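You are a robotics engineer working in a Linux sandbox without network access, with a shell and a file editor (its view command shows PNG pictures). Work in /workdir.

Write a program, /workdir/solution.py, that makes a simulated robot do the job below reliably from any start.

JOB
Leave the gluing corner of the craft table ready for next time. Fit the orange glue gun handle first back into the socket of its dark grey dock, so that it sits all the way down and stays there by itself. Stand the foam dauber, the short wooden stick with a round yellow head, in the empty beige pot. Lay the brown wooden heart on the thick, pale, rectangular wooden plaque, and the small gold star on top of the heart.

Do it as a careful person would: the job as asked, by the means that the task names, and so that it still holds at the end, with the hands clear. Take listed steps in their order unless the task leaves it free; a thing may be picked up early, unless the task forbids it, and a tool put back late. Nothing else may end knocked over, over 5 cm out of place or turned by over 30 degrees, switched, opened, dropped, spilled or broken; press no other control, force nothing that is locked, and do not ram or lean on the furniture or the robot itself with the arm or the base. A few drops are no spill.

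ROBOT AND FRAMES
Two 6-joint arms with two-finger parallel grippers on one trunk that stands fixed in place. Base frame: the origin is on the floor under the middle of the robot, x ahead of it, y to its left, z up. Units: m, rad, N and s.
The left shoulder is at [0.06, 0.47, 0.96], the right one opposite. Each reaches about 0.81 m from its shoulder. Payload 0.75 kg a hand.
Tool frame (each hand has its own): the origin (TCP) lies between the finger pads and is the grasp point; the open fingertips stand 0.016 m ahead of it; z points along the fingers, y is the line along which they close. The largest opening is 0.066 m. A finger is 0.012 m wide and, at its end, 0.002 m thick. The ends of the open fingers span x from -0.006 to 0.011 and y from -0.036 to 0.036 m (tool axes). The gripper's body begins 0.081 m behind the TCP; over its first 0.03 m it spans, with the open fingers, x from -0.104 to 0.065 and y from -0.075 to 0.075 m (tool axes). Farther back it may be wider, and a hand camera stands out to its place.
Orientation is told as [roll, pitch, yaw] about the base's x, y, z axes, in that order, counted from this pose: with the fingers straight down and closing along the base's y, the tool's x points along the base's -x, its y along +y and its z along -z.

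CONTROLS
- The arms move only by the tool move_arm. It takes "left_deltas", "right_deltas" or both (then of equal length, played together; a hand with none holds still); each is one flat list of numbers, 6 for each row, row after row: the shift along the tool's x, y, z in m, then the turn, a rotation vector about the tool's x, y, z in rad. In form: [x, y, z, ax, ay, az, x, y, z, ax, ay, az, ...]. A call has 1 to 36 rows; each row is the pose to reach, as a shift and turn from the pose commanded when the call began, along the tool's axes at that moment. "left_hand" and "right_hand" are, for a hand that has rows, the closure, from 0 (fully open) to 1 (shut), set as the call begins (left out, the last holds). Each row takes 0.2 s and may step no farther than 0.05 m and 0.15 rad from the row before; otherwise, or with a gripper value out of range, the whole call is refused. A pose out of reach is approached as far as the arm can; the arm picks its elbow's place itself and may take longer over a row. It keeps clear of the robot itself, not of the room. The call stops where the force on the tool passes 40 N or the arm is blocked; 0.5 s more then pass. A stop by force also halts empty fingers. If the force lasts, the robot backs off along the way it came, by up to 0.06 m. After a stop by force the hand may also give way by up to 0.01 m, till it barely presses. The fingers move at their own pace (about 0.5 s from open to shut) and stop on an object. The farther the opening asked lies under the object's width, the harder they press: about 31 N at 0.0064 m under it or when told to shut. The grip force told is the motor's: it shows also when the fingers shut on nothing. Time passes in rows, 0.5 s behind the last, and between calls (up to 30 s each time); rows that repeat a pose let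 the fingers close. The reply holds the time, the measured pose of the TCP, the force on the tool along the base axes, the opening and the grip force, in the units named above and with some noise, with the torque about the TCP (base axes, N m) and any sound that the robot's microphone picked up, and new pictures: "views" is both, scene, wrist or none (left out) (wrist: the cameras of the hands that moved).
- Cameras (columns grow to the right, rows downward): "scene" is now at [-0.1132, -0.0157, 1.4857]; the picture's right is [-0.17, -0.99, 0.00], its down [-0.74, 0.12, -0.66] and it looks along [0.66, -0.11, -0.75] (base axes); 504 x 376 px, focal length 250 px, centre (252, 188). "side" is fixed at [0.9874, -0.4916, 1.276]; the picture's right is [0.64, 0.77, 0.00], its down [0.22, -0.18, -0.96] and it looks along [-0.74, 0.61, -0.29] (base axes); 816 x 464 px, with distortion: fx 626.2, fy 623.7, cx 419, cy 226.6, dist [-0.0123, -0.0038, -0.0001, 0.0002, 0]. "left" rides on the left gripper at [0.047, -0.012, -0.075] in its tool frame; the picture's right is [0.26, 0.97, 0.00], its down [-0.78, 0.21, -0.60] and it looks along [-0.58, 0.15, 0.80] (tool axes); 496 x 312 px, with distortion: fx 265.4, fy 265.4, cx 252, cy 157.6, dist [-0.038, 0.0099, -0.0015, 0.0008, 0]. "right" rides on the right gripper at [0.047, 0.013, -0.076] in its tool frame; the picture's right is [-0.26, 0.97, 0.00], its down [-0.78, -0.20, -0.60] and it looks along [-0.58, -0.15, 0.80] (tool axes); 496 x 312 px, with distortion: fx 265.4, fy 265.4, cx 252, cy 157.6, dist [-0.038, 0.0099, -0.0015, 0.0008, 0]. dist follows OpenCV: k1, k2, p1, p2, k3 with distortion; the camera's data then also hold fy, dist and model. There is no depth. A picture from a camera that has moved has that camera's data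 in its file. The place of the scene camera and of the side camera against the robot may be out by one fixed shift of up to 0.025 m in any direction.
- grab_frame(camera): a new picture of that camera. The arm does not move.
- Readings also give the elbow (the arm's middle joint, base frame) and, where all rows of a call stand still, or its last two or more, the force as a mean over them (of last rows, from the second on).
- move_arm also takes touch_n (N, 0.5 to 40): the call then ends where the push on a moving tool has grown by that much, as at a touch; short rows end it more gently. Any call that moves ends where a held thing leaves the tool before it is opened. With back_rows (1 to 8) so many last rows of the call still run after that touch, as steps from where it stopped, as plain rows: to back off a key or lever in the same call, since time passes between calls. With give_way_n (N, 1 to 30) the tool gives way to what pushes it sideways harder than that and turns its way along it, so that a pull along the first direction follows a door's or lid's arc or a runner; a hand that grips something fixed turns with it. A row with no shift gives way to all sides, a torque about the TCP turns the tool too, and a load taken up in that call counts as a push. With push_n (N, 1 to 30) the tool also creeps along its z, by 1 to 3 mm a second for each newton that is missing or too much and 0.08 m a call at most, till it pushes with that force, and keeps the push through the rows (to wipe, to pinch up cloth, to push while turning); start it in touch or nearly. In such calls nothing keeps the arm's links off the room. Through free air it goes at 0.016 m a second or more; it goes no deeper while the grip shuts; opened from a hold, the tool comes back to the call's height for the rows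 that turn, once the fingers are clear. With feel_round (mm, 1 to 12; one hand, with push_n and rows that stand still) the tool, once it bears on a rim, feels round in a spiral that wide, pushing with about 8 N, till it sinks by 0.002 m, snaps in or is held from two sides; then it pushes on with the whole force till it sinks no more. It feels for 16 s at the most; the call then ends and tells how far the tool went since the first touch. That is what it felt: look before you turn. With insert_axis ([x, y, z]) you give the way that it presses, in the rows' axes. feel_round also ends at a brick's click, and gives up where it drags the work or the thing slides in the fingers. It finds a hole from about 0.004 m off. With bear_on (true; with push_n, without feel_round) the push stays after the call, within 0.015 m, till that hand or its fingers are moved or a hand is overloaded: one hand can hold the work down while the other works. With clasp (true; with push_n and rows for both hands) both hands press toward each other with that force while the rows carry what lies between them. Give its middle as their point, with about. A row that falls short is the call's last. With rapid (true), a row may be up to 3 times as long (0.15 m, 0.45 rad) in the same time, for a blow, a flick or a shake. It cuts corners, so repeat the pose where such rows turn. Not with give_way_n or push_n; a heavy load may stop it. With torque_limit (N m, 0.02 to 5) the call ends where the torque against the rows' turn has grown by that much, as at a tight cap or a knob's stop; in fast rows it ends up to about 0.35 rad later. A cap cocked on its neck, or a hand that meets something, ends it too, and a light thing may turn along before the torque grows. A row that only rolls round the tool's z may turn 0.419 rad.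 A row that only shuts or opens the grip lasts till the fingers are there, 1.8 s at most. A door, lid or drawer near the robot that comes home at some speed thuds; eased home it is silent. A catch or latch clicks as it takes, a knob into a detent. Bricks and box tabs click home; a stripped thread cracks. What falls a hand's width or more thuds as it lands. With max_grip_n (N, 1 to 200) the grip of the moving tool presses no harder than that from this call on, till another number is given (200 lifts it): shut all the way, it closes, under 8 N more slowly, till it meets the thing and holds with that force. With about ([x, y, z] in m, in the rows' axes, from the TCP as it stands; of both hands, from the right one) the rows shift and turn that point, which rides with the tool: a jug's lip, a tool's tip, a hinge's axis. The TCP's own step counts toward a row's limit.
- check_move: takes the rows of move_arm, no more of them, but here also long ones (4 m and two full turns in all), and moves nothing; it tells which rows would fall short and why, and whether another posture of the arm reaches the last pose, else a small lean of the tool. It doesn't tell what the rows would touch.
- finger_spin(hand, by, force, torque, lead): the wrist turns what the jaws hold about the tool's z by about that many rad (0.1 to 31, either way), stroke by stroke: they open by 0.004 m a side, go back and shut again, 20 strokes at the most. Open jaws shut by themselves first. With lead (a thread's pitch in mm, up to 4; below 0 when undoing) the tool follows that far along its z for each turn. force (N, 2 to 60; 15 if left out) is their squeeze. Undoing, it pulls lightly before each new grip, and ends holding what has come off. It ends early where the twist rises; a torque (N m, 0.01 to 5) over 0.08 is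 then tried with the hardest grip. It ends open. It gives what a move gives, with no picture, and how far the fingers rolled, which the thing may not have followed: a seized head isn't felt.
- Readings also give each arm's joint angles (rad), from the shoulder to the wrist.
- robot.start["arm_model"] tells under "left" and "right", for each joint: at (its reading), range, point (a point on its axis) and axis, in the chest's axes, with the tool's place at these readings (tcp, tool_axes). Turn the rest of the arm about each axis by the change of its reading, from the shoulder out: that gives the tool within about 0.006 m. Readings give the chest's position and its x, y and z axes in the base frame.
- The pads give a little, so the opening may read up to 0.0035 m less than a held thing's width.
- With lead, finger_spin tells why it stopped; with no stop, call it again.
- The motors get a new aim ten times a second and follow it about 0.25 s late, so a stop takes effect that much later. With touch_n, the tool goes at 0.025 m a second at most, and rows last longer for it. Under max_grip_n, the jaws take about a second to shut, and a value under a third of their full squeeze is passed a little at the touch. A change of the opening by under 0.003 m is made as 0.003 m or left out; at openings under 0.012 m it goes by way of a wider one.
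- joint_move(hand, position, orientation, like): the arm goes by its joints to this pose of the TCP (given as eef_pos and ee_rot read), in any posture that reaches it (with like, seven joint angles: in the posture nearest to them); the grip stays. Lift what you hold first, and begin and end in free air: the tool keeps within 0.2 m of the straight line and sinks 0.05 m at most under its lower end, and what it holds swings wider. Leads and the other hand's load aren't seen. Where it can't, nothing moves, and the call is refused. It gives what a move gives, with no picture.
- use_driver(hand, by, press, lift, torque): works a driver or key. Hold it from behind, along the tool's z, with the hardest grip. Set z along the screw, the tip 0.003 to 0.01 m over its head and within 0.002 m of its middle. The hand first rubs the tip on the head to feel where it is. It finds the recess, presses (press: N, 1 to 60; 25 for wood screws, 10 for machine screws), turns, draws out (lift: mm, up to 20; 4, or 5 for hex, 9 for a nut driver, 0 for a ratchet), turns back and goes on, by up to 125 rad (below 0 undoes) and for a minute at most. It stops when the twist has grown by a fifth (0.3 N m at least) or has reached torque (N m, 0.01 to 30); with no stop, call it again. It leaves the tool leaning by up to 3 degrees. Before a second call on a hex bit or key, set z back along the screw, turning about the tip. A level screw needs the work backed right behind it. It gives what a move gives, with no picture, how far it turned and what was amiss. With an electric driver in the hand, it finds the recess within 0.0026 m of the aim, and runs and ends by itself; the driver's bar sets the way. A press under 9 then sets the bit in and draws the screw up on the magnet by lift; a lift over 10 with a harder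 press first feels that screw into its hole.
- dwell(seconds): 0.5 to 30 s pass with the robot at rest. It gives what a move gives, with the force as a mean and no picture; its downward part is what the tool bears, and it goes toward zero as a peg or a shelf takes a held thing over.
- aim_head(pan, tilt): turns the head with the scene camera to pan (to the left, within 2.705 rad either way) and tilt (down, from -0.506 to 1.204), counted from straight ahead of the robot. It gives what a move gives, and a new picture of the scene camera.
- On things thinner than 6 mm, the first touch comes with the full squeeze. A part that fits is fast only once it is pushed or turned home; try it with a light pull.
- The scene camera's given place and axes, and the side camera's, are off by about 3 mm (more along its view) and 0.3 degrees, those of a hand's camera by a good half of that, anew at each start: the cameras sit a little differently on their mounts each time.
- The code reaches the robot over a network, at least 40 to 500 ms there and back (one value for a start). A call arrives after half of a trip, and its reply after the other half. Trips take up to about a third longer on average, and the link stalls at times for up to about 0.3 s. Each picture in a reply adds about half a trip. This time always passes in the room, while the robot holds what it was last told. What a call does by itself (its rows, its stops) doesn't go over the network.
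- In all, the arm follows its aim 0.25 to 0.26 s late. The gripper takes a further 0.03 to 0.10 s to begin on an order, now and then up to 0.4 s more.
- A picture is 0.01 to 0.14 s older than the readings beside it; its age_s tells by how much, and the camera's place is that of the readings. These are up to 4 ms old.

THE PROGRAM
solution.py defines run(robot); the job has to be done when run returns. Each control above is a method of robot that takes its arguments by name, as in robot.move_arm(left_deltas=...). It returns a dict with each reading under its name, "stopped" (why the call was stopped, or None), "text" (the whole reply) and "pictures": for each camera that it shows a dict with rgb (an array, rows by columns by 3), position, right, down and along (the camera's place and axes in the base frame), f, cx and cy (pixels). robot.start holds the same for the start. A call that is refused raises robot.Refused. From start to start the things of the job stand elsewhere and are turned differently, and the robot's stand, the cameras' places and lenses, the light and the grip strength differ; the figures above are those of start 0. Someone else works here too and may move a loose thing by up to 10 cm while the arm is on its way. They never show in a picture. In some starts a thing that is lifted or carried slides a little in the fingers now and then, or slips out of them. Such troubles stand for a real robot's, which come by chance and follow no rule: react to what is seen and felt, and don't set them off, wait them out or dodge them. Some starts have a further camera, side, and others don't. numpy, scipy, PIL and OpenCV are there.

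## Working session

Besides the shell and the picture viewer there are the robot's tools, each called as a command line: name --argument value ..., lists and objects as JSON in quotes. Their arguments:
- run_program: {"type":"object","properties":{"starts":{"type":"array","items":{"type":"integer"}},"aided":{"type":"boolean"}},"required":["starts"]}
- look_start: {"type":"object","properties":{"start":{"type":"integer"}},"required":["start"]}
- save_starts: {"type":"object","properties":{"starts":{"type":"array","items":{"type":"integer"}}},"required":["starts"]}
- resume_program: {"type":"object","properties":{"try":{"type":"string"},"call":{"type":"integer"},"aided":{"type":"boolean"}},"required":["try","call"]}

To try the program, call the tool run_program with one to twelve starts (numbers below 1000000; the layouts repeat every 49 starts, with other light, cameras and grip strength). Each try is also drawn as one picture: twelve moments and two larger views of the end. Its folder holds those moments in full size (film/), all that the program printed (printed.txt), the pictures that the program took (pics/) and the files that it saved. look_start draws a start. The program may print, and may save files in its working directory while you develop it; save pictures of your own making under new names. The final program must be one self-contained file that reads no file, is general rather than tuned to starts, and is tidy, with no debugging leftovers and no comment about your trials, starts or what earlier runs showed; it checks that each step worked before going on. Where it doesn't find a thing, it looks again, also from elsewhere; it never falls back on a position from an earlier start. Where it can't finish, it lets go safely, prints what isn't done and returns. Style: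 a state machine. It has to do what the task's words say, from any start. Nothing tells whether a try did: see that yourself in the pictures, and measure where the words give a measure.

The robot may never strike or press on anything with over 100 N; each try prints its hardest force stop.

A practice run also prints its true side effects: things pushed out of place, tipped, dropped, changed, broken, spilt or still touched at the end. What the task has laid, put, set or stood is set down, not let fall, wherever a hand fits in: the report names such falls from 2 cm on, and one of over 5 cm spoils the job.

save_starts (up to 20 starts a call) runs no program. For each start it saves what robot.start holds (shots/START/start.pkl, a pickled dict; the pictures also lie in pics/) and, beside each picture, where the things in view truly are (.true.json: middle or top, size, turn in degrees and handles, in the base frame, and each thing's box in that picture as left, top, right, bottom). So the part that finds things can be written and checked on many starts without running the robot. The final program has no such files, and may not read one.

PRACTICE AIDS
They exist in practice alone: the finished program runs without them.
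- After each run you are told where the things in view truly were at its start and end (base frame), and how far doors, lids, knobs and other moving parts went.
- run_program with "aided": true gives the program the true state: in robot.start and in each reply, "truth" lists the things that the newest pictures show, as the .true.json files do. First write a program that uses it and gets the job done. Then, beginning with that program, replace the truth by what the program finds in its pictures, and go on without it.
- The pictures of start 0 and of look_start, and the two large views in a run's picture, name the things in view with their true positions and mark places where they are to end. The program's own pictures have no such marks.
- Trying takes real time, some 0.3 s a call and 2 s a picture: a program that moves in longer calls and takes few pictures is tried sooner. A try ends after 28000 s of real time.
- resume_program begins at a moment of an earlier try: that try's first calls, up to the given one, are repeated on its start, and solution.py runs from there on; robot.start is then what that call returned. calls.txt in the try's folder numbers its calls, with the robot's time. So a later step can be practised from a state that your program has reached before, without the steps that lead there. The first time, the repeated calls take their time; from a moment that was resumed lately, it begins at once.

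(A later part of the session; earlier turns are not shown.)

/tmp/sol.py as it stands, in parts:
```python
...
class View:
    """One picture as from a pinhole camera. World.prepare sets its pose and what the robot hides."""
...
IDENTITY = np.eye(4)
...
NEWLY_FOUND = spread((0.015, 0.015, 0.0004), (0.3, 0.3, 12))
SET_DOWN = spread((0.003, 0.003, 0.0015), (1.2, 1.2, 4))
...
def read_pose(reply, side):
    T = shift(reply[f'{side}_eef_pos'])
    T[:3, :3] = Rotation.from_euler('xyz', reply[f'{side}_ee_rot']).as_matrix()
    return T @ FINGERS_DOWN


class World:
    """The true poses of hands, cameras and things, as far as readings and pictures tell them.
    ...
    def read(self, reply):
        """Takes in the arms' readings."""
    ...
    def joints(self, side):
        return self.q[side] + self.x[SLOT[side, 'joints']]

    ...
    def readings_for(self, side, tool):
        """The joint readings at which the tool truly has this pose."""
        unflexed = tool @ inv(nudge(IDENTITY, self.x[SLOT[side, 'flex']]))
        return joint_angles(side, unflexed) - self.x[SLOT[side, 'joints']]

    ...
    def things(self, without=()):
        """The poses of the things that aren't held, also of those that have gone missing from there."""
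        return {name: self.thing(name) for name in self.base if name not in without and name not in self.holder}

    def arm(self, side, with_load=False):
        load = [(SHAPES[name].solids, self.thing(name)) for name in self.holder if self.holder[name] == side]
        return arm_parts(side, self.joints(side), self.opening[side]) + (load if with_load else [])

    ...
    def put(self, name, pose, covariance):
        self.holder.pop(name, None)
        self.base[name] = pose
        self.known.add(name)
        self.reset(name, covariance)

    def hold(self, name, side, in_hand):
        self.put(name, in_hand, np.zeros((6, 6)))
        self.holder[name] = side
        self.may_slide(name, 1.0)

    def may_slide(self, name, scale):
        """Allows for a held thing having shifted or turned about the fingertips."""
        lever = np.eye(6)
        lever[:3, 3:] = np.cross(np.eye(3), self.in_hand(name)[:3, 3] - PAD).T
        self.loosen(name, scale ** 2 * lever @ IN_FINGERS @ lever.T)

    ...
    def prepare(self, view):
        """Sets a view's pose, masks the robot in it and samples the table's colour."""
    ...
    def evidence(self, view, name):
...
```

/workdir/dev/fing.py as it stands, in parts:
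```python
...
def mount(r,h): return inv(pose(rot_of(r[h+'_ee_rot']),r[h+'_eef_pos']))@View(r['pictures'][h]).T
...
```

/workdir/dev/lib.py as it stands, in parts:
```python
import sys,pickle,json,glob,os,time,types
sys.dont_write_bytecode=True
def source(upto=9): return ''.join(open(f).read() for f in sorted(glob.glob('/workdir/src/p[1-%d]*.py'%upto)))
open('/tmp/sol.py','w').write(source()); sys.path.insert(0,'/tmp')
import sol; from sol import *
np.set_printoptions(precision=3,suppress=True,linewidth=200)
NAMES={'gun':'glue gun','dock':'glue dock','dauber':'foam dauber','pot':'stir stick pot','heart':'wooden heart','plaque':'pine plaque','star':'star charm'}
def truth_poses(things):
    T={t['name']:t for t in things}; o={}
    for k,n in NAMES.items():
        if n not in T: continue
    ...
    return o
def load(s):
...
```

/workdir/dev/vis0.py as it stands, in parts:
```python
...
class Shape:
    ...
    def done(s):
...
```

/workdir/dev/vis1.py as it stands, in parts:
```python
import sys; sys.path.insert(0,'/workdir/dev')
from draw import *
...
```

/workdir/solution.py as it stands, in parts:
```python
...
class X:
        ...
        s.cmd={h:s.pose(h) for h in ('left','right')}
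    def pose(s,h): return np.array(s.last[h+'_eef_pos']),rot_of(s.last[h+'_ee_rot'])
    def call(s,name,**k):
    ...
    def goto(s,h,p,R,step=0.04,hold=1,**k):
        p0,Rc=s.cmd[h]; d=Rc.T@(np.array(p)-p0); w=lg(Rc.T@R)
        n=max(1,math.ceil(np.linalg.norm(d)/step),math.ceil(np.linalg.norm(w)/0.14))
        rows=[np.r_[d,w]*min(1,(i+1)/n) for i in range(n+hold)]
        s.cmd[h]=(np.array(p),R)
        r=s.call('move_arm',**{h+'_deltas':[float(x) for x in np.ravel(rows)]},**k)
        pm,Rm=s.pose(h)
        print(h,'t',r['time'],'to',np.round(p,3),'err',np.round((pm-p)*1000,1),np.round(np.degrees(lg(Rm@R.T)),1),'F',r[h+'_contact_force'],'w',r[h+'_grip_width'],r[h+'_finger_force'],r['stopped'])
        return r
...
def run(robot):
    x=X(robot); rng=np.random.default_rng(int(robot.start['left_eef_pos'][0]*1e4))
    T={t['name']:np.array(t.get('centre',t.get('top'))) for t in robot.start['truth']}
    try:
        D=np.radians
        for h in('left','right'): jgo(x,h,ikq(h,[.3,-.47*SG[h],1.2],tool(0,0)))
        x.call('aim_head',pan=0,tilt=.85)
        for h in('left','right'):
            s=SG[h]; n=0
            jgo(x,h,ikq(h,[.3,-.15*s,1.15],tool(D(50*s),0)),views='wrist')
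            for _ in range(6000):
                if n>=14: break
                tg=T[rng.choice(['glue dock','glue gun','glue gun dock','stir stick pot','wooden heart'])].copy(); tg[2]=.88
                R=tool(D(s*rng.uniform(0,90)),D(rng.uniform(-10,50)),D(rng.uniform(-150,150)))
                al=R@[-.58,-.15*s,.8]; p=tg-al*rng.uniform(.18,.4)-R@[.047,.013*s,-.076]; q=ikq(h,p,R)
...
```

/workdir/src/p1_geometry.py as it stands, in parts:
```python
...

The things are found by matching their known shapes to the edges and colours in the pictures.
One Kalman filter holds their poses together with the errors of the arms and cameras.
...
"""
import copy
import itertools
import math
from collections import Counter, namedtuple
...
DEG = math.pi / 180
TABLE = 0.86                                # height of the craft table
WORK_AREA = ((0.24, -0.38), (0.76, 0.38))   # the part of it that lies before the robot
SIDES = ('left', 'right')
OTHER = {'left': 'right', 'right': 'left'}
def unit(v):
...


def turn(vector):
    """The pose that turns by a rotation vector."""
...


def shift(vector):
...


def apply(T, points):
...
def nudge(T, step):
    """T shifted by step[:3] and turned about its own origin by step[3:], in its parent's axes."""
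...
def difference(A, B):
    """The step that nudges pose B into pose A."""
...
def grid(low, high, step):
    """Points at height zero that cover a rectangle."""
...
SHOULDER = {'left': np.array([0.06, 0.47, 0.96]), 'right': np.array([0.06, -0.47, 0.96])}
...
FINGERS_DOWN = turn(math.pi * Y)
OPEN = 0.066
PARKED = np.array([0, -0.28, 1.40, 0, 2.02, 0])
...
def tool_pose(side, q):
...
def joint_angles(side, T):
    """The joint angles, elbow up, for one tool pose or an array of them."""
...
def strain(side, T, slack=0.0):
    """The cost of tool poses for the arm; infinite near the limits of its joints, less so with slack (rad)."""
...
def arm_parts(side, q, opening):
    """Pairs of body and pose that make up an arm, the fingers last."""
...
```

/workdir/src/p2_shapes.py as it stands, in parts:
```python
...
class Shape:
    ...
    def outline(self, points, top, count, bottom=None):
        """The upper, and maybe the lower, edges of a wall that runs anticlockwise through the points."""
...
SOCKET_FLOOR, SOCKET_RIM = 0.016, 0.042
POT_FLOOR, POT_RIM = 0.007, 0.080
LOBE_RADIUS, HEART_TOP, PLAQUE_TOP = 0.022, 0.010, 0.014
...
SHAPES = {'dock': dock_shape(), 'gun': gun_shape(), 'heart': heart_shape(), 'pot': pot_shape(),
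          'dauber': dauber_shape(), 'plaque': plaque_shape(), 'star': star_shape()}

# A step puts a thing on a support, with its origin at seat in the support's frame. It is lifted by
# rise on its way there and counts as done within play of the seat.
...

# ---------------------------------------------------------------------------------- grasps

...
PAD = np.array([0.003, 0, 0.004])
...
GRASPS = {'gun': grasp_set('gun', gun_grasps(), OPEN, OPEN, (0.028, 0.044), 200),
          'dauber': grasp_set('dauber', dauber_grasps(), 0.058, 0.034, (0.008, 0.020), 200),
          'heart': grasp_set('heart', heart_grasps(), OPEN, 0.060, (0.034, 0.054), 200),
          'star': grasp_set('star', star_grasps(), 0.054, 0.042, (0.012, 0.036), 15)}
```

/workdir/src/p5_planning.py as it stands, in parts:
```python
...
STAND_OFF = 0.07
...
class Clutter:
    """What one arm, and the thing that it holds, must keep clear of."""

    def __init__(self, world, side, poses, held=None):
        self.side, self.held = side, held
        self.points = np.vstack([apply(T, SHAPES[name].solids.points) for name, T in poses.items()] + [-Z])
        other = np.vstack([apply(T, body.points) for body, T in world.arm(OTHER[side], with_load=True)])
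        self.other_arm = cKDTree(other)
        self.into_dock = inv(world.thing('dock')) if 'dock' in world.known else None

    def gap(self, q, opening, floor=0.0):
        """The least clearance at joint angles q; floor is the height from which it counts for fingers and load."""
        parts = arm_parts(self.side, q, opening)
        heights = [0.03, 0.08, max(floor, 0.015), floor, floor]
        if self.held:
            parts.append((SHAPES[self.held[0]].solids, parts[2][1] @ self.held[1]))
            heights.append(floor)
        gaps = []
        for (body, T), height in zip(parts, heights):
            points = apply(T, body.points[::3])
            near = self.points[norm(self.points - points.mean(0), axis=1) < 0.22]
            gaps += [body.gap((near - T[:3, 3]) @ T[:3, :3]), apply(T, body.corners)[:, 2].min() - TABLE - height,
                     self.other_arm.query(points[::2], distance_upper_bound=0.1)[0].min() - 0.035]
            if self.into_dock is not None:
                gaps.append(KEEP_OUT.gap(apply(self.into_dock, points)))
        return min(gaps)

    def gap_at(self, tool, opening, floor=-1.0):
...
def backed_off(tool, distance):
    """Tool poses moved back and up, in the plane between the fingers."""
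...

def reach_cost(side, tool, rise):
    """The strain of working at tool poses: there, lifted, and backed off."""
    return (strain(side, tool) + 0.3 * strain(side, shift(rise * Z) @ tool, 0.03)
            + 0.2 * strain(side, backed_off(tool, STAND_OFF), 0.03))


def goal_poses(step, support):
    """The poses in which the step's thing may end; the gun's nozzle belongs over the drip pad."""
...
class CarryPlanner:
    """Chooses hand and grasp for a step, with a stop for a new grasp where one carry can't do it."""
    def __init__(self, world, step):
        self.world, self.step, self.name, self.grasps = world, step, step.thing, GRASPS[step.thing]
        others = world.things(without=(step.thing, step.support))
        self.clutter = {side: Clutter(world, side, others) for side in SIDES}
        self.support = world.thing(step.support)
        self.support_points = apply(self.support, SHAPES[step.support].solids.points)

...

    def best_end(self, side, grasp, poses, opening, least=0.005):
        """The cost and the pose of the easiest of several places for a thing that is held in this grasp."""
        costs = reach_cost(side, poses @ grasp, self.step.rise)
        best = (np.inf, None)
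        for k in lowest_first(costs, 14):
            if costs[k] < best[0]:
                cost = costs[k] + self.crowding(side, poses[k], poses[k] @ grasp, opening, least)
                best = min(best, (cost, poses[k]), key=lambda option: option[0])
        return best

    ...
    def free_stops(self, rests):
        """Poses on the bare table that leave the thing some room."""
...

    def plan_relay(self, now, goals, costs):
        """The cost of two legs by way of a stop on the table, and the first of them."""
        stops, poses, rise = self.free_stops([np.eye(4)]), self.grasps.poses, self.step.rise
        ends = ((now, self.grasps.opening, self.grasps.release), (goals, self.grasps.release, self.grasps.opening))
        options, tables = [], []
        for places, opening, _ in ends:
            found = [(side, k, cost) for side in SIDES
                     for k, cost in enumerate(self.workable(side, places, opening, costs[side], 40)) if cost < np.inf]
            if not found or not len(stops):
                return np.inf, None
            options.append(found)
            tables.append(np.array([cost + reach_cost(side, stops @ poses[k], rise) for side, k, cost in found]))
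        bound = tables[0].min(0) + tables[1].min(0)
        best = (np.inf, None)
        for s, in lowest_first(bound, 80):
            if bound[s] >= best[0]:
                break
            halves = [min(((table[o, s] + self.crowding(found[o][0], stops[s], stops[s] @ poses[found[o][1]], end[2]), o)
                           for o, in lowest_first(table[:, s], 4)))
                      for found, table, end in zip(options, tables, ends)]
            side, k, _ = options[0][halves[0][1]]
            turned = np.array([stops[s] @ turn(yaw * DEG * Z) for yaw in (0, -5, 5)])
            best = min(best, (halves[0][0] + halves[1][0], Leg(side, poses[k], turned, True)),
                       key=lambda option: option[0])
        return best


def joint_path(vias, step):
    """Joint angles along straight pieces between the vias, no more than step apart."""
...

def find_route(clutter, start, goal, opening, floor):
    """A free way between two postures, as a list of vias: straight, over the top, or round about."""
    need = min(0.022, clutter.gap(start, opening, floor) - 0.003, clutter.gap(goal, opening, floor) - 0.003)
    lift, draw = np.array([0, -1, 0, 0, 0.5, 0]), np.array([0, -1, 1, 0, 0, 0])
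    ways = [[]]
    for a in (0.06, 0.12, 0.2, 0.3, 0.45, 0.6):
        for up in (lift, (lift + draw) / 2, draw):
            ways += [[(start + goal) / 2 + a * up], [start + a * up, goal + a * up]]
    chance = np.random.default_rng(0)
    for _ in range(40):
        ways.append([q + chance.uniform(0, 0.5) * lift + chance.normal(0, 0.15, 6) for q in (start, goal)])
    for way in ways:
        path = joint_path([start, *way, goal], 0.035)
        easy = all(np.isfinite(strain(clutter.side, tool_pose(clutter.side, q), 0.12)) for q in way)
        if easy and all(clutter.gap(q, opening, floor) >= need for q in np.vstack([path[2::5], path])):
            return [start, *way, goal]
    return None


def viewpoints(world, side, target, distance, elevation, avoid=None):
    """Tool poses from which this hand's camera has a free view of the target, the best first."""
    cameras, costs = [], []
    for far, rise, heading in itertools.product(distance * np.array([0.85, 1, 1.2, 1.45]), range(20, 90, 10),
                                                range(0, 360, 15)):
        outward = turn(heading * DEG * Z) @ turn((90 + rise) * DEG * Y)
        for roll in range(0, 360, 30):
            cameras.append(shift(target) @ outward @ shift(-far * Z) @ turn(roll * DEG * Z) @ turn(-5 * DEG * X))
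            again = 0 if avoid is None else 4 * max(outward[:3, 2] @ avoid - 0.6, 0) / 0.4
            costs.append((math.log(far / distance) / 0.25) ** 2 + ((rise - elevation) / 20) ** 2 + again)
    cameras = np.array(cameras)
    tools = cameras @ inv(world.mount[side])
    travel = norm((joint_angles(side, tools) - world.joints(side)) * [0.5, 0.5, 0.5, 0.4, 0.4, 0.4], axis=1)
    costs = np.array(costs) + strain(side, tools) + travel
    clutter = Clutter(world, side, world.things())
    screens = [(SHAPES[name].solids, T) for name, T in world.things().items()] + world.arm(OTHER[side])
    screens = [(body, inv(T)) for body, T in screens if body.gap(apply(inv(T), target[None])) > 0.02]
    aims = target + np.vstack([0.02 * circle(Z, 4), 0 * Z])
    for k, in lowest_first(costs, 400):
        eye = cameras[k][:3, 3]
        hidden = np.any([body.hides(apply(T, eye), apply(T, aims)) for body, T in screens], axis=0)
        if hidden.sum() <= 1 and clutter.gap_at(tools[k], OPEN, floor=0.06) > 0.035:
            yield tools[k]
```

```bash
cd /workdir/src; python - <<'E'
s=open('p5_planning.py').read()
s=s.replace('''    def __init__(self, world, side, poses, held=None):
        self.side, self.held = side, held
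        self.points = np.vstack([apply(T, SHAPES[name].solids.points) for name, T in poses.items()] + [-Z])
        other = np.vstack([apply(T, body.points) for body, T in world.arm(OTHER[side], with_load=True)])
        self.other_arm = cKDTree(other)
''','''    def __init__(self, world, side, without=(), other_parked=False, loaded=True):
        self.side = side
        self.held = [(SHAPES[name].solids, world.in_hand(name)) for name in world.holder
                     if loaded and world.holder[name] == side]
        self.points = np.vstack([apply(T, SHAPES[name].solids.points) for name, T in world.things(without).items()] + [-Z])
        other = arm_parts(OTHER[side], PARKED, OPEN) if other_parked else world.arm(OTHER[side], with_load=True)
        self.other_arm = cKDTree(np.vstack([apply(T, body.points) for body, T in other]))
''')
s=s.replace('''    def gap(self, q, opening, floor=0.0):
        """The least clearance at joint angles q; floor is the height from which it counts for fingers and load."""
        parts = arm_parts(self.side, q, opening)
        heights = [0.03, 0.08, max(floor, 0.015), floor, floor]
        if self.held:
            parts.append((SHAPES[self.held[0]].solids, parts[2][1] @ self.held[1]))
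            heights.append(floor)
        gaps = []
        for (body, T), height in zip(parts, heights):
''','''    def parts(self, q, opening):
        parts = arm_parts(self.side, q, opening)
        return parts + [(body, parts[2][1] @ in_hand) for body, in_hand in self.held]

    def height(self, q, opening):
        """How high the hand and its load are above the table."""
        return min(apply(T, body.corners)[:, 2].min() for body, T in self.parts(q, opening)[2:]) - TABLE

    def gap(self, q, opening, floor):
        """The least clearance at joint angles q; floor is the height from which it counts for fingers and load."""
        gaps = []
        for (body, T), height in zip(self.parts(q, opening), (0.03, 0.08, max(floor, 0.015), floor, floor, floor)):
''')
s=s.replace('''        others = world.things(without=(step.thing, step.support))
        self.clutter = {side: Clutter(world, side, others) for side in SIDES}
''','''        self.clutter = {side: Clutter(world, side, step[:2], other_parked=True, loaded=False) for side in SIDES}
''')
s=s.replace('''def find_route(clutter, start, goal, opening, floor):
    """A free way between two postures, as a list of vias: straight, over the top, or round about."""
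''','''def find_route(clutter, start, goal, opening):
    """A free way between two postures, as a list of vias: straight, over the top, or round about."""
    floor = min(0.03 if clutter.held else 0.16, clutter.height(start, opening), clutter.height(goal, opening)) - 0.025
''')
s=s.replace("clutter = Clutter(world, side, world.things())","clutter = Clutter(world, side)")
s=s.replace('''    cameras, costs = [], []
    for far, rise, heading in itertools.product(distance * np.array([0.85, 1, 1.2, 1.45]), range(20, 90, 10),
                                                range(0, 360, 15)):
        outward = turn(heading * DEG * Z) @ turn((90 + rise) * DEG * Y)
        for roll in range(0, 360, 30):
            cameras.append(shift(target) @ outward @ shift(-far * Z) @ turn(roll * DEG * Z) @ turn(-5 * DEG * X))
            again = 0 if avoid is None else 4 * max(outward[:3, 2] @ avoid - 0.6, 0) / 0.4
            costs.append((math.log(far / distance) / 0.25) ** 2 + ((rise - elevation) / 20) ** 2 + again)
    cameras = np.array(cameras)
    tools = cameras @ inv(world.mount[side])
    travel = norm((joint_angles(side, tools) - world.joints(side)) * [0.5, 0.5, 0.5, 0.4, 0.4, 0.4], axis=1)
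    costs = np.array(costs) + strain(side, tools) + travel
''','''    rolls = np.array([turn(roll * DEG * Z) @ turn(-5 * DEG * X) for roll in range(0, 360, 20)])
    cameras, costs = [], []
    for scale, rise, heading in itertools.product((0.85, 1, 1.2, 1.45), range(20, 90, 10), range(0, 360, 15)):
        outward = turn(heading * DEG * Z) @ turn((90 + rise) * DEG * Y)
        cameras.append(shift(target) @ outward @ shift(-scale * distance * Z) @ rolls)
        again = sum(10 * max(outward[:3, 2] @ direction - 0.7, 0) for direction in avoid)
        costs.append((math.log(scale) / 0.25) ** 2 + ((rise - elevation) / 20) ** 2 + again)
    cameras = np.concatenate(cameras)
    tools = cameras @ inv(world.mount[side])
    travel = norm(joint_angles(side, tools) - world.joints(side), axis=1)
    costs = np.repeat(costs, len(rolls)) + strain(side, tools) + 0.4 * travel
''')
s=s.replace('''elevation, avoid=None):
    """Tool poses from which this hand's camera has a free view of the target, the best first."""''','''elevation, avoid=()):
    """Tool poses that give this hand's camera a free view of the target, the best first.

    Views along the directions in avoid come late.
    """''')
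open('p5_planning.py','w').write(s)
s=open('p1_geometry.py').read()
s=s.replace("import copy\nimport itertools","import copy\nimport enum\nimport itertools")
open('p1_geometry.py','w').write(s)
s=open('p2_shapes.py').read()
i=s.index("# A step puts"); j=s.index("# ---------------------------------------------------------------------------------- grasps")
s=s[:i]+'''# A step puts a thing on a support, with its origin at seat in the support's frame. On its way there it
# passes a rim of that height over the seat, and it counts as done within play of the seat.
Step = namedtuple('Step', 'thing support seat rim play words')
STEPS = (
    Step('gun', 'dock', SOCKET_FLOOR * Z, SOCKET_RIM - SOCKET_FLOOR, 0.008, 'the glue gun in its dock'),
    Step('dauber', 'pot', POT_FLOOR * Z, POT_RIM - POT_FLOOR, 0.018, 'the foam dauber in the pot'),
    Step('heart', 'plaque', PLAQUE_TOP * Z, 0.0, 0.014, 'the heart on the plaque'),
    Step('star', 'heart', HEART_TOP * Z + 0.002 * Y, 0.0, 0.011, 'the star on the heart'),
)
HOVER = 0.026   # how far over the rim a thing arrives

'''+s[j:]
open('p2_shapes.py','w').write(s)
s=open('p5_planning.py').read()
s=s.replace("self.step.rise","self.rise").replace("        self.support = world.thing(step.support)\n","        self.support, self.rise = world.thing(step.support), step.rim + HOVER\n")
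open('p5_planning.py','w').write(s)
E
cat > p6_motion.py <<'E'
# ---------------------------------------------------------------------------------- moving

# Half of the play that friction leaves between a joint's command and its reading, on the low side.
FRICTION = np.array([0.002, 0.011, 0.004, 0.002, 0.002, 0.002])
FAST, GENTLE, SLOW = 0.036, 0.016, 0.006   # metres a row


class Setback(Exception):
    """A step didn't go as planned."""


class Driver:
    """Moves the arms to true poses, making up for the sag and the friction of their joints."""

    def __init__(self, robot, world):
        self.robot, self.world = robot, world
        self.aim = {side: world.q[side].copy() for side in SIDES}
        self.sag = {side: np.zeros(6) for side in SIDES}
        self.heading = {side: np.zeros(6) for side in SIDES}

    def call(self, control, **arguments):
        try:
            reply = getattr(self.robot, control)(**arguments)
        except self.robot.Refused as refusal:
            raise Setback(f'{control} was refused: {refusal}') from refusal
        if 'left_eef_pos' in reply:
            self.world.read(reply)
        return reply

    def picture(self, camera):
        return View(camera, self.call('grab_frame', camera=camera)['pictures'][camera])

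    def send(self, side, aims, **options):
        """One call that commands these joint angles, a row for each."""
        origin = inv(tool_pose(side, self.aim[side]))
        rows = [difference(origin @ tool_pose(side, q), IDENTITY) for q in aims]
        reply = self.call('move_arm', **{f'{side}_deltas': np.ravel(rows).tolist()}, **options)
        self.aim[side] = aims[-1]
        trouble = reply['stopped'] or ('out of reach' in reply['text'] and 'out of reach')
        if trouble:
            self.heading[side][:] = 0
            self.aim[side] = self.world.q[side] - self.sag[side]
            raise Setback(f'the {side} arm was stopped: {trouble}')
        for name, holder in self.world.holder.items():
            if holder == side and f'{side}_hand' not in options and self.world.opening[side] < GRASPS[name].widths[0]:
                raise Setback(f'the {name} has slipped out')

    def follow(self, side, path, pace, **options):
        """Moves the joint readings along a finely spaced path, easing in and out."""
        aims, heading = [self.aim[side]], self.heading[side]
        for before, q in zip([self.world.q[side], *path], path):
            heading = np.clip(heading + (q - before) / 0.002, -1, 1)
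            aims.append(q - self.sag[side] + heading * FRICTION)
        poses = [tool_pose(side, q) for q in aims]
        steps = np.array([difference(a, b) for a, b in zip(poses[1:], poses)])
        effort = np.maximum(norm(steps[:, :3], axis=1) / pace, norm(steps[:, 3:], axis=1) / min(4 * pace, 0.115))
        marks = np.r_[0, np.cumsum(effort + 1e-9)]
        paces = np.minimum(np.convolve(np.ones(math.ceil(marks[-1])), [0.3, 0.4, 0.3]), 1)
        times = np.cumsum(paces) / paces.sum() * marks[-1]
        rows = np.array([np.interp(times, marks, column) for column in np.transpose(aims)]).T
        rows = np.vstack([rows, rows[-1]])
        for chunk in np.array_split(rows, math.ceil(len(rows) / 18)):
            self.send(side, chunk, **options)
        self.heading[side] = heading
        self.sag[side] = np.clip(self.world.q[side] - self.aim[side] + heading * FRICTION, -0.07, 0.07)

    def travel(self, side, goal, **options):
        """Goes by a free route to true joint angles."""
        world = self.world
        clutter = Clutter(world, side)
        vias = find_route(clutter, world.joints(side), goal, world.opening[side] if clutter.held else OPEN)
        if vias is None:
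            raise Setback(f'there is no free way for the {side} arm')
        path = joint_path(vias, 0.02) + world.q[side] - world.joints(side)
        self.follow(side, path, 0.7 * FAST if clutter.held else FAST, **options)

    def slide(self, side, target, pace, **options):
        """Goes in a straight line to a true tool pose."""
        start = self.world.tool(side)
        step = difference(target, start)
        count = int(max(norm(step[:3]) / 0.005, norm(step[3:]) / 0.03)) + 1
        poses = np.array([nudge(start, step * (k + 1) / count) for k in range(count)])
        if not np.isfinite(strain(side, poses[-1], 0.14)):
            raise Setback(f'the {side} arm would be overstretched')
        self.follow(side, self.world.readings_for(side, poses), pace, **options)

    def arrive(self, side, target, pace, tolerance, point=PAD, **options):
        """Slides to a pose and corrects until a point of the tool is within the tolerance; returns what it is off."""
        for _ in range(4):
            self.slide(side, target, pace, **options)
            error = apply(self.world.tool(side), point) - apply(target, point)
            if norm(error) < tolerance:
                break
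            pace, options = SLOW, {}
        return error

    def set_fingers(self, side, opening, force=200):
        self.send(side, [self.aim[side]] * 5, **{f'{side}_hand': float(1 - opening / OPEN)}, max_grip_n=force)

    def park(self, side):
        if norm(self.world.q[side] - PARKED) > 0.2:
            self.travel(side, PARKED, **{f'{side}_hand': 0.0})


E
cat > p7_job.py <<'E'
# ---------------------------------------------------------------------------------- the job

State = enum.Enum('State', 'SURVEY PLAN SEARCH REACH GRIP CARRY LOWER RELEASE RECOVER INSPECT FINISH')
MOST_TRANSITIONS, MOST_PICKS, MOST_SEARCHES, MOST_LOWERINGS, MOST_INSPECTIONS = 250, 9, 6, 6, 3


class Job:
    """The state machine. Each state is a method that returns the next one."""

    def __init__(self, robot):
        self.world = World(robot.start)
        self.driver = Driver(robot, self.world)
        self.step = self.leg = self.seat = self.origin = None
        self.confirmed, self.fallen, self.given_up = set(), set(), set()
        self.shunned = {step.thing: [] for step in STEPS}
        self.count = Counter()

    def run(self):
        state = State.SURVEY
        for _ in range(MOST_TRANSITIONS):
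            if state is State.FINISH:
                break
            try:
                state = getattr(self, state.name.lower())()
            except Setback as setback:
                print(f'{state.name}: {setback}')
                state = State.RECOVER
        self.finish()

    # Looking.

    def look(self, camera, wanted):
        """Takes a picture; returns the things that it bears out and the wanted ones that it should but doesn't."""
        world, view = self.world, self.driver.picture(camera)
        before = world.things()
        seen = world.see(view, wanted, self.fallen)
        absent = {name for name in set(wanted) & world.known - seen if world.outline(view, name)[2] > 0.6}
        for name in seen - set(world.holder):
            if name not in before or norm(world.thing(name)[:3, 3] - before[name][:3, 3]) > 0.045:
                self.confirmed.discard(name)
            elif camera != 'scene' and world.outline(view, name)[2] > 0.5:
                self.confirmed.add(name)
        return seen, absent

    def free_hands(self, target):
        """The empty hands, the nearer first."""
        return sorted(set(SIDES) - set(self.world.holder.values()), key=lambda side: norm(SHOULDER[side] - target))

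    def aim_hand(self, side, target, distance, elevation, avoid=()):
        """Points a hand's camera at a point; returns whether it found a way to."""
        for tool in itertools.islice(viewpoints(self.world, side, target, distance, elevation, avoid), 3):
            goal = joint_angles(side, tool)
            if find_route(Clutter(self.world, side), self.world.joints(side), goal, OPEN):
                self.driver.travel(side, goal, **{f'{side}_hand': 0.0})
                return True
        return False

    def look_at(self, target, wanted, distance=0.27, avoid=()):
        """Looks at a point with whichever free hand can; returns what look does, and the direction of view."""
        for side in self.free_hands(target):
            if OTHER[side] not in self.world.holder.values():
                self.driver.park(OTHER[side])
            if self.aim_hand(side, target, distance, 55, avoid):
                return *self.look(side, wanted), unit(target - self.world.tool(side)[:3, 3])
        return set(), set(), Z

    def confirm(self, name):
        """Checks a thing from close by, from up to three directions; forgets it if it isn't there."""
        tried, misses = [], 0
        while name in self.world.known - self.confirmed and len(tried) < 3 and misses < 2:
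            target = apply(self.world.thing(name), SHAPES[name].solids.points.mean(0))
            _, absent, direction = self.look_at(target, {name}, 0.19 + SHAPES[name].extent, tried)
            tried.append(direction)
            misses += name in absent
        if name not in self.confirmed:
            self.world.known.discard(name)
        return name in self.confirmed

    def overview(self):
        """Looks with the head, the free hands out of its way."""
        for side in self.free_hands(Z):
            self.driver.park(side)
        return self.look('scene', set(SHAPES) - set(self.world.holder))

    # Judging.

    def is_done(self, step):
        world = self.world
        if not {step.thing, step.support} <= world.known or step.thing in world.holder:
            return False
        on_support = inv(world.thing(step.support)) @ world.thing(step.thing)
        off = on_support[:3, 3] - step.seat
        return (norm(off[:2]) < step.play and abs(off[2]) < 0.005 and on_support[2, 2] > math.cos(12 * DEG)
                and (step.thing != 'gun' or on_support[0, 0] > 0.9))

    def goal(self):
        """Where the held thing is to end, by the latest that is known of its support."""
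        return self.seat if self.leg.relay else self.world.thing(self.step.support) @ self.seat

    def backed_off_freely(self, side, tool, opening, most):
        """The tool pose backed off as far as the arm and the things around allow, up to the most."""
        clutter = Clutter(self.world, side)
        for distance in np.arange(most, 0.03, -0.015):
            pose = backed_off(tool, distance)
            if np.isfinite(strain(side, pose, 0.03)) and clutter.gap_at(pose, opening) > 0.012:
                return pose
        return backed_off(tool, 0.04)

    # The states.

    def survey(self):
        for side in SIDES:
            self.driver.park(side)
        self.driver.call('aim_head', pan=0.0, tilt=0.85)
        self.overview()
        for side in SIDES:
            target = np.r_[np.mean(WORK_AREA, 0), TABLE] + 0.15 * SHOULDER[side] * Y - 0.04 * X
            if self.aim_hand(side, target, 0.34, 60):
                self.look(side, set())
            self.driver.park(side)
        return State.PLAN

    def plan(self):
        open_steps = [step for step in STEPS if not self.is_done(step) and step.thing not in self.given_up]
        if not open_steps:
            return State.INSPECT
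        step = self.step = open_steps[0]
        if not {step.thing, step.support} <= self.confirmed & self.world.known:
            return State.SEARCH
        self.count['picks', step.thing] += 1
        self.leg = CarryPlanner(self.world, step).plan(self.shunned[step.thing])
        if self.leg is None or self.count['picks', step.thing] > MOST_PICKS or step.support in self.given_up:
            self.given_up.add(step.thing)
            return State.PLAN
        return State.REACH

    def search(self):
        """Finds what the step lacks: where it was last, with the head, then all over the work area."""
        world = self.world
        name = self.step.support if self.step.support not in self.confirmed & world.known else self.step.thing
        resume = State.CARRY if world.holder else State.PLAN
        self.count['searches', name] += 1
        if self.count['searches', name] > MOST_SEARCHES:
            self.given_up.add(self.step.thing)
            return State.RECOVER
        if name in world.known and self.confirm(name):
            return resume
        last = world.thing(name)[:3, 3] if name in world.base else np.r_[np.mean(WORK_AREA, 0), TABLE]
        self.overview()
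        if name in world.known and self.confirm(name):
            return resume
        places = grid(np.add(WORK_AREA[0], 0.1), np.subtract(WORK_AREA[1], 0.1), 0.14) + TABLE * Z
        for target in [last, *sorted(places, key=lambda place: norm(place - last))[:10]]:
            self.look_at(target, {name}, avoid=[-Z] * (self.count['searches', name] % 2 == 0))
            if name in world.known and self.confirm(name):
                return resume
        return State.SEARCH

    def reach(self):
        """Brings the open fingers round the thing, looking on the way."""
        world, name, (side, grasp, _, _) = self.world, self.step.thing, self.leg
        opening, planned = GRASPS[name].opening, world.thing(name)
        self.driver.park(OTHER[side])
        far = self.backed_off_freely(side, planned @ grasp, OPEN, 0.15)
        self.driver.travel(side, joint_angles(side, far), **{f'{side}_hand': 0.0})
        for distance, tolerance in ((0.065, 0.006), (0.028, 0.002), (0.0, 0.0016)):
            seen, absent = self.look(side, {name})
            moved = difference(world.thing(name), planned)
            if absent or norm(moved[:3]) > 0.012 or norm(moved[3:]) > 12 * DEG:
                self.confirmed -= absent
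                self.driver.slide(side, far, GENTLE)
                return State.PLAN
            target = backed_off(world.thing(name) @ grasp, distance)
            if distance > 0:
                self.driver.arrive(side, target, GENTLE, tolerance, **{f'{side}_hand': float(1 - opening / OPEN)})
            elif name == 'star':
                self.driver.arrive(side, backed_off(target, 0.007), SLOW, tolerance)
                self.driver.slide(side, shift(-0.0015 * Z) @ target, SLOW)
            else:
                self.driver.arrive(side, backed_off(target, 0.008), SLOW, 0.003)
                if norm(self.driver.arrive(side, target, SLOW, tolerance)) > 0.006:
                    raise Setback(f'the fingers are held up on their way round the {name}')
        return State.GRIP

    def grip(self):
        world, name, (side, grasp, _, _) = self.world, self.step.thing, self.leg
        grasps, self.origin = GRASPS[name], world.thing(name)
        self.driver.set_fingers(side, 0.0, grasps.force)
        if not grasps.widths[0] < world.opening[side] < grasps.widths[1]:
            self.shunned[name].append((side, grasp))
            raise Setback(f'the fingers have shut to {world.opening[side]:.3f} m, which does not fit the {name}')
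        in_hand = inv(world.tool(side)) @ self.origin
        world.hold(name, side, shift(-(in_hand @ grasp)[1, 3] * Y) @ in_hand)
        self.fallen.discard(name)
        self.count['lowerings'] = 0
        self.lift()
        return State.CARRY

    def lift(self):
        """Raises the held thing straight up, clear of its support's rim if it is near that."""
        world, side, step = self.world, self.leg.side, self.step
        thing, support = world.thing(step.thing), world.thing(step.support)
        near = norm(thing[:2, 3] - support[:2, 3]) < 0.035
        top = support[2, 3] + step.seat[2] + step.rim + HOVER if near else TABLE + 0.04
        rise = max(top - apply(thing, SHAPES[step.thing].solids.corners)[:, 2].min(), 0.005)
        self.driver.slide(side, shift(rise * Z) @ world.tool(side), 0.6 * GENTLE)

    def carry(self):
        """Takes the held thing to just over its place."""
        world, step, side = self.world, self.step, self.leg.side
        self.count['lowerings'] += 1
        if self.count['lowerings'] > MOST_LOWERINGS:
            self.given_up.add(step.thing)
            return State.RECOVER
        self.driver.park(OTHER[side])
        world.may_slide(step.thing, 0.6)
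        self.look(side, {step.thing})
        planner = CarryPlanner(world, step)
        goals = self.leg.goals if self.leg.relay else goal_poses(step, planner.support)
        goal = planner.best_end(side, inv(world.in_hand(step.thing)), goals, GRASPS[step.thing].release, 0.002, 0.08)[1]
        if goal is None:
            goal = planner.best_stop(side, inv(world.in_hand(step.thing)), self.origin)
            self.leg = self.leg._replace(goals=goal[None], relay=True)
        self.seat = goal if self.leg.relay else inv(planner.support) @ goal
        rise = 0.04 if self.leg.relay else step.rim + HOVER
        self.driver.travel(side, joint_angles(side, shift(rise * Z) @ goal @ inv(world.in_hand(step.thing))))
        return State.LOWER

    def lower(self):
        """Sets the held thing down by stages, watched by its own hand and, if it is tall, by the other."""
        world, step, side = self.world, self.step, self.leg.side
        name, planned, rim = step.thing, self.goal(), 0.0 if self.leg.relay else step.rim
        wanted, cameras = {name} if self.leg.relay else {name, step.support}, [side]
        if step.rim and self.aim_hand(OTHER[side], planned[:3, 3] + (rim + 0.04) * Z, 0.27, 35):
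            cameras.insert(0, OTHER[side])
        for height, tolerance in ((rim + 0.016, 0.003), (rim + 0.007, 0.0015), (rim - 0.012 if rim else 0.003, 0.003)):
            world.may_slide(name, 0.6)
            seen = set().union(*(self.look(camera, wanted)[0] for camera in cameras))
            if step.support in wanted - seen and height > rim + 0.01:
                self.confirmed.discard(step.support)
                return State.SEARCH
            if norm(self.goal()[:3, 3] - planned[:3, 3]) > 0.015:
                self.lift()
                return State.CARRY
            in_hand = world.in_hand(name)
            target = shift(height * Z) @ self.goal() @ inv(in_hand)
            if height > rim:
                self.driver.arrive(side, target, SLOW, tolerance, in_hand[:3, 3])
            else:
                self.driver.slide(side, target, SLOW)
                if world.thing(name)[2, 3] > self.goal()[2, 3] + rim - 0.005:
                    raise Setback(f'the {name} has caught on the rim')
        if rim > 0.03:
            self.driver.arrive(side, shift(0.012 * Z) @ self.goal() @ inv(in_hand), 0.6 * GENTLE, 0.003, in_hand[:3, 3])
        for _ in range(3):
            self.driver.slide(side, shift(-0.0015 * Z) @ self.goal() @ inv(in_hand), SLOW)
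            if world.thing(name)[2, 3] < self.goal()[2, 3] + 0.0015:
                break
        if world.thing(name)[2, 3] > self.goal()[2, 3] + 0.007:
            raise Setback(f'the {name} does not go all the way down')
        return State.RELEASE

    def release(self):
        """Opens the fingers, draws back and looks at the result."""
        world, name, side = self.world, self.step.thing, self.leg.side
        held, goal, opening = world.thing(name), self.goal(), GRASPS[name].release
        yaw = difference(held, goal)[5]
        world.put(name, nudge(goal, np.r_[held[:2, 3] - goal[:2, 3], 0, 0, 0, yaw]), SET_DOWN)
        self.confirmed.discard(name)
        self.driver.set_fingers(side, opening)
        tool = world.tool(side)
        self.driver.slide(side, backed_off(tool, 0.035), 0.6 * GENTLE)
        self.driver.slide(side, self.backed_off_freely(side, tool, OPEN, 0.13), GENTLE, **{f'{side}_hand': 0.0})
        self.look(side, {name})
        if norm(world.q[OTHER[side]] - PARKED) > 0.2:
            self.look(OTHER[side], {name})
        self.confirm(name)
        return State.PLAN

    def recover(self):
        """Gets the working hand free again: with its thing, if it still has it and may go on."""
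        world = self.world
        self.count['recoveries'] += 1
        if self.count['recoveries'] > 30:
            return State.FINISH
        for name, side in list(world.holder.items()):
            if world.opening[side] < GRASPS[name].widths[0]:
                world.put(name, shift(np.r_[world.thing(name)[:2, 3], TABLE]), NEWLY_FOUND)
                world.known.discard(name)
                self.fallen.add(name)
            elif name in self.given_up:
                self.put_back(name, side)
            else:
                self.lift()
                return State.CARRY
        for side in SIDES:
            self.draw_back(side)
        self.confirmed -= {self.step.thing} if self.step else set()
        return State.PLAN if world.overview else State.SURVEY

    def put_back(self, name, side):
        """Sets a held thing down on the table again."""
        world = self.world
        goal = CarryPlanner(world, self.step).best_stop(side, inv(world.in_hand(name)), self.origin)
        tool = goal @ inv(world.in_hand(name))
        self.lift()
        self.driver.travel(side, joint_angles(side, shift(0.04 * Z) @ tool))
        self.driver.arrive(side, tool, SLOW, 0.002)
        world.put(name, goal, SET_DOWN)

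    def draw_back(self, side):
        """Opens an empty hand and takes it up from among the things."""
        tool = self.world.tool(side)
        if tool[2, 3] < TABLE + 0.2:
            self.driver.set_fingers(side, GRASPS[self.step.thing].release if self.step else OPEN)
            self.driver.slide(side, self.backed_off_freely(side, tool, OPEN, 0.1), 0.6 * GENTLE)

    def inspect(self):
        """With the hands clear, checks that what was done still holds."""
        self.count['inspections'] += 1
        _, absent = self.overview()
        for name in absent:
            self.confirmed.discard(name)
            self.confirm(name)
        undone = [step for step in STEPS if not self.is_done(step) and step.thing not in self.given_up]
        return State.PLAN if undone and self.count['inspections'] < MOST_INSPECTIONS else State.FINISH

    def finish(self):
        """Leaves the hands empty and clear, and says what isn't done."""
        for side in SIDES:
            try:
                for name in [name for name, holder in self.world.holder.items() if holder == side]:
                    self.put_back(name, side)
                self.draw_back(side)
                self.driver.park(side)
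            except Setback as setback:
                print(f'FINISH: {setback}')
        undone = [step.words for step in STEPS if not self.is_done(step)]
        print('Not done: ' + '; '.join(undone) + '.' if undone else 'The gluing corner is ready.')


def run(robot):
    Job(robot).run()
E
python - <<'E'
s=open('p5_planning.py').read()
s=s.replace('''def reach_cost(side, tool, rise):
    """The strain of working at tool poses: there, lifted, and backed off."""
    return (strain(side, tool) + 0.3 * strain(side, shift(rise * Z) @ tool, 0.03)
            + 0.2 * strain(side, backed_off(tool, STAND_OFF), 0.03))''','''def reach_cost(side, tool, rise, slack=0.0):
    """The strain of working at tool poses: there, lifted, and backed off."""
    return (strain(side, tool, slack) + 0.3 * strain(side, shift(rise * Z) @ tool, slack + 0.03)
            + 0.2 * strain(side, backed_off(tool, STAND_OFF), slack + 0.03))''')
s=s.replace('''poses, opening, least=0.005):
        """The cost and the pose of the easiest of several places for a thing that is held in this grasp."""
        costs = reach_cost(side, poses @ grasp, self.rise)
''','''poses, opening, least=0.005, slack=0.0):
        """The cost and the pose of the easiest of several places for a thing that is held in this grasp."""
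        costs = reach_cost(side, poses @ grasp, self.rise, slack)
''')
s=s.replace('''    def plan_relay(self, now''','''    def best_stop(self, side, grasp, origin):
        """A place on the table for a held thing that can't go on in this grasp; failing that, where it came from."""
        stop = self.best_end(side, grasp, self.free_stops([IDENTITY]), self.grasps.release)[1]
        return origin if stop is None else stop

    def plan_relay(self, now''')
open('p5_planning.py','w').write(s)
E
cat > /workdir/dev/wrap.py <<'E'

# ======================= development wrapper (not part of the final program) =======================
import faulthandler, pickle, time, sys, builtins, traceback
faulthandler.dump_traceback_later(1500, exit=True)
np.set_printoptions(precision=1, suppress=True, linewidth=220)
_LOG = open('log.txt', 'w', buffering=1); _EV = []; _N = [0]; _T0 = time.time(); _JOB = []
def _log(*a): builtins.print(*a, file=_LOG)
def print(*a): _log('PRINT', *a); builtins.print(*a)
_call = Driver.call
def _c(self, control, **k):
    _N[0] += 1
    if _N[0] > 900: raise SystemExit('too many calls')
    r = _call(self, control, **k); _EV.append(('call', _N[0], control, k, {a: b for a, b in r.items() if a != 'pictures'}))
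    if control == 'grab_frame': _EV.append(('pic', _N[0], r['pictures']))
    if r.get('stopped'): _log('  STOPPED', r['stopped'])
    return r
Driver.call = _c
_follow = Driver.follow
def _f(self, side, path, pace, **o):
    q0 = self.world.q[side].copy()
    try: _follow(self, side, path, pace, **o)
    finally:
        r = [e for e in _EV if e[0] == 'call'][-1][4]; q = self.world.q[side]; d = difference(tool_pose(side, q), tool_pose(side, path[-1]))
        _EV.append(('follow', _N[0], side, q0, np.array(path), q.copy(), self.aim[side].copy(), self.heading[side].copy()))
        _log('  %3d t%.0f %s to' % (_N[0], r['time'], side[0]), self.world.tool(side)[:3, 3] * 1000, 'err', d[:3] * 1000, '%.1fdeg' % (norm(d[3:]) / DEG), 'F', np.round(r[side + '_contact_force']).astype(int), 'w %.1f' % (r[side + '_grip_width'] * 1000))
Driver.follow = _f
_sf = Driver.set_fingers
def _s(self, side, opening, force=200):
    try: _sf(self, side, opening, force)
    finally:
        r = [e for e in _EV if e[0] == 'call'][-1][4]; _log('  %3d fingers %s -> %.1f force %s' % (_N[0], side, r[side + '_grip_width'] * 1000, r[side + '_finger_force']))
Driver.set_fingers = _s
_see = World.see
def _w(self, view, wanted, fallen=()):
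    def snap(): return {a: copy.deepcopy(b) for a, b in vars(self).items() if a != 'overview'}
    before = snap(); old = {n: self.thing(n) for n in self.known}; t = time.time(); seen = _see(self, view, wanted, fallen)
    _EV.append(('see', _N[0], view.camera, set(wanted), set(fallen), before, snap(), set(seen))); o = ''
    for n in SHAPES:
        if n not in self.known: continue
        e = self.evidence(view, n)
        if e.share > .1 or n in wanted:
            d = difference(self.thing(n), old[n]) if n in old else None
            o += ' |%s%s %d %d %d%s' % (n[:3].upper() if n in wanted else n[:3], '' if n in seen else '?', *(np.array(e) * 99), ' new %s' % (self.thing(n)[:3, 3] * 1000) if d is None else ' d%.1f,%.1f' % (norm(d[:3]) * 1000, norm(d[3:]) / DEG))
    _log('  %3d SEE %s %.1fs%s' % (_N[0], view.camera, time.time() - t, o))
    return seen
World.see = _w
for _st in State:
    def _mk(fn, nm):
        def g(self):
            _log('%s (%.0fs) %s' % (nm, time.time() - _T0, self.step.thing if self.step else ''))
            r = fn(self)
            if nm == 'PLAN' and r is State.REACH:
                T = self.world.thing(self.step.thing) @ self.leg.grasp
                _log('  leg', self.step.thing, self.leg.side, 'relay' if self.leg.relay else '', 'tilt %.0f' % (math.acos(-T[2, 2]) / DEG), 'at', self.leg.grasp[:3, 3] * 1000, 'roll %.0f' % (math.asin(T[2, 1]) / DEG), 'q', joint_angles(self.leg.side, T).round(2).tolist())
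            return r
        return g
    setattr(Job, _st.name.lower(), _mk(getattr(Job, _st.name.lower()), _st.name))
def run(robot):
    job = Job(robot); _EV.append(('start', 0, robot.start))
    try:
        if ONLY: ONLY(job)
        else: job.run()
    except BaseException:
        _log(traceback.format_exc()); raise
    finally:
        for n in job.world.base:
            T = job.world.thing(n); _log('END', n, T[:3, 3] * 1000, 'yaw %.0f tilt %.1f' % (math.atan2(T[1, 0], T[0, 0]) / DEG, math.acos(min(T[2, 2], 1)) / DEG))
        pickle.dump(_EV, open('ev.pkl', 'wb')); builtins.print('calls', _N[0], 'real %.0fs' % (time.time() - _T0))
ONLY = None
E
cat > /workdir/dev/build.sh <<'E'
#!/bin/bash
cd /workdir; cat src/p[1-9]*.py > solution.py
if [ "$1" != final ]; then cat dev/wrap.py >> solution.py; [ -n "$1" ] && cat "$1" >> solution.py; fi
python -c "import ast;ast.parse(open('solution.py').read())" && wc -l solution.py
E
chmod +x /workdir/dev/build.sh
cat > /workdir/dev/fake.py <<'E'
# kinematic dry run with perfect sight
import sys,os; sys.path.insert(0,'/workdir/dev')
from lib import load,np,pickle,time
os.makedirs('/tmp/fake',exist_ok=True); os.chdir('/tmp/fake'); sys.path.insert(0,'/workdir')
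import solution as S
from solution import *
class Robot:
    class Refused(Exception): pass
    def __init__(s,n):
        s.start,s.W=load(n); s.st={k:v for k,v in s.start.items() if k!='pictures'}; s.T={h:read_pose(s.st,h) for h in SIDES}; s.held={}; s.st['text']=''; s.rows=0
    def aim_head(s,**k): return dict(s.st)
    def grab_frame(s,camera):
        p=dict(s.start['pictures'][camera])
        if camera!='scene':
            C=s.T[camera]@J.world.mount[camera]; p.update(position=C[:3,3],right=C[:3,0],down=C[:3,1],along=C[:3,2])
        return dict(s.st,pictures={camera:p})
    def move_arm(s,**k):
        for h in SIDES:
            if h+'_deltas' not in k: continue
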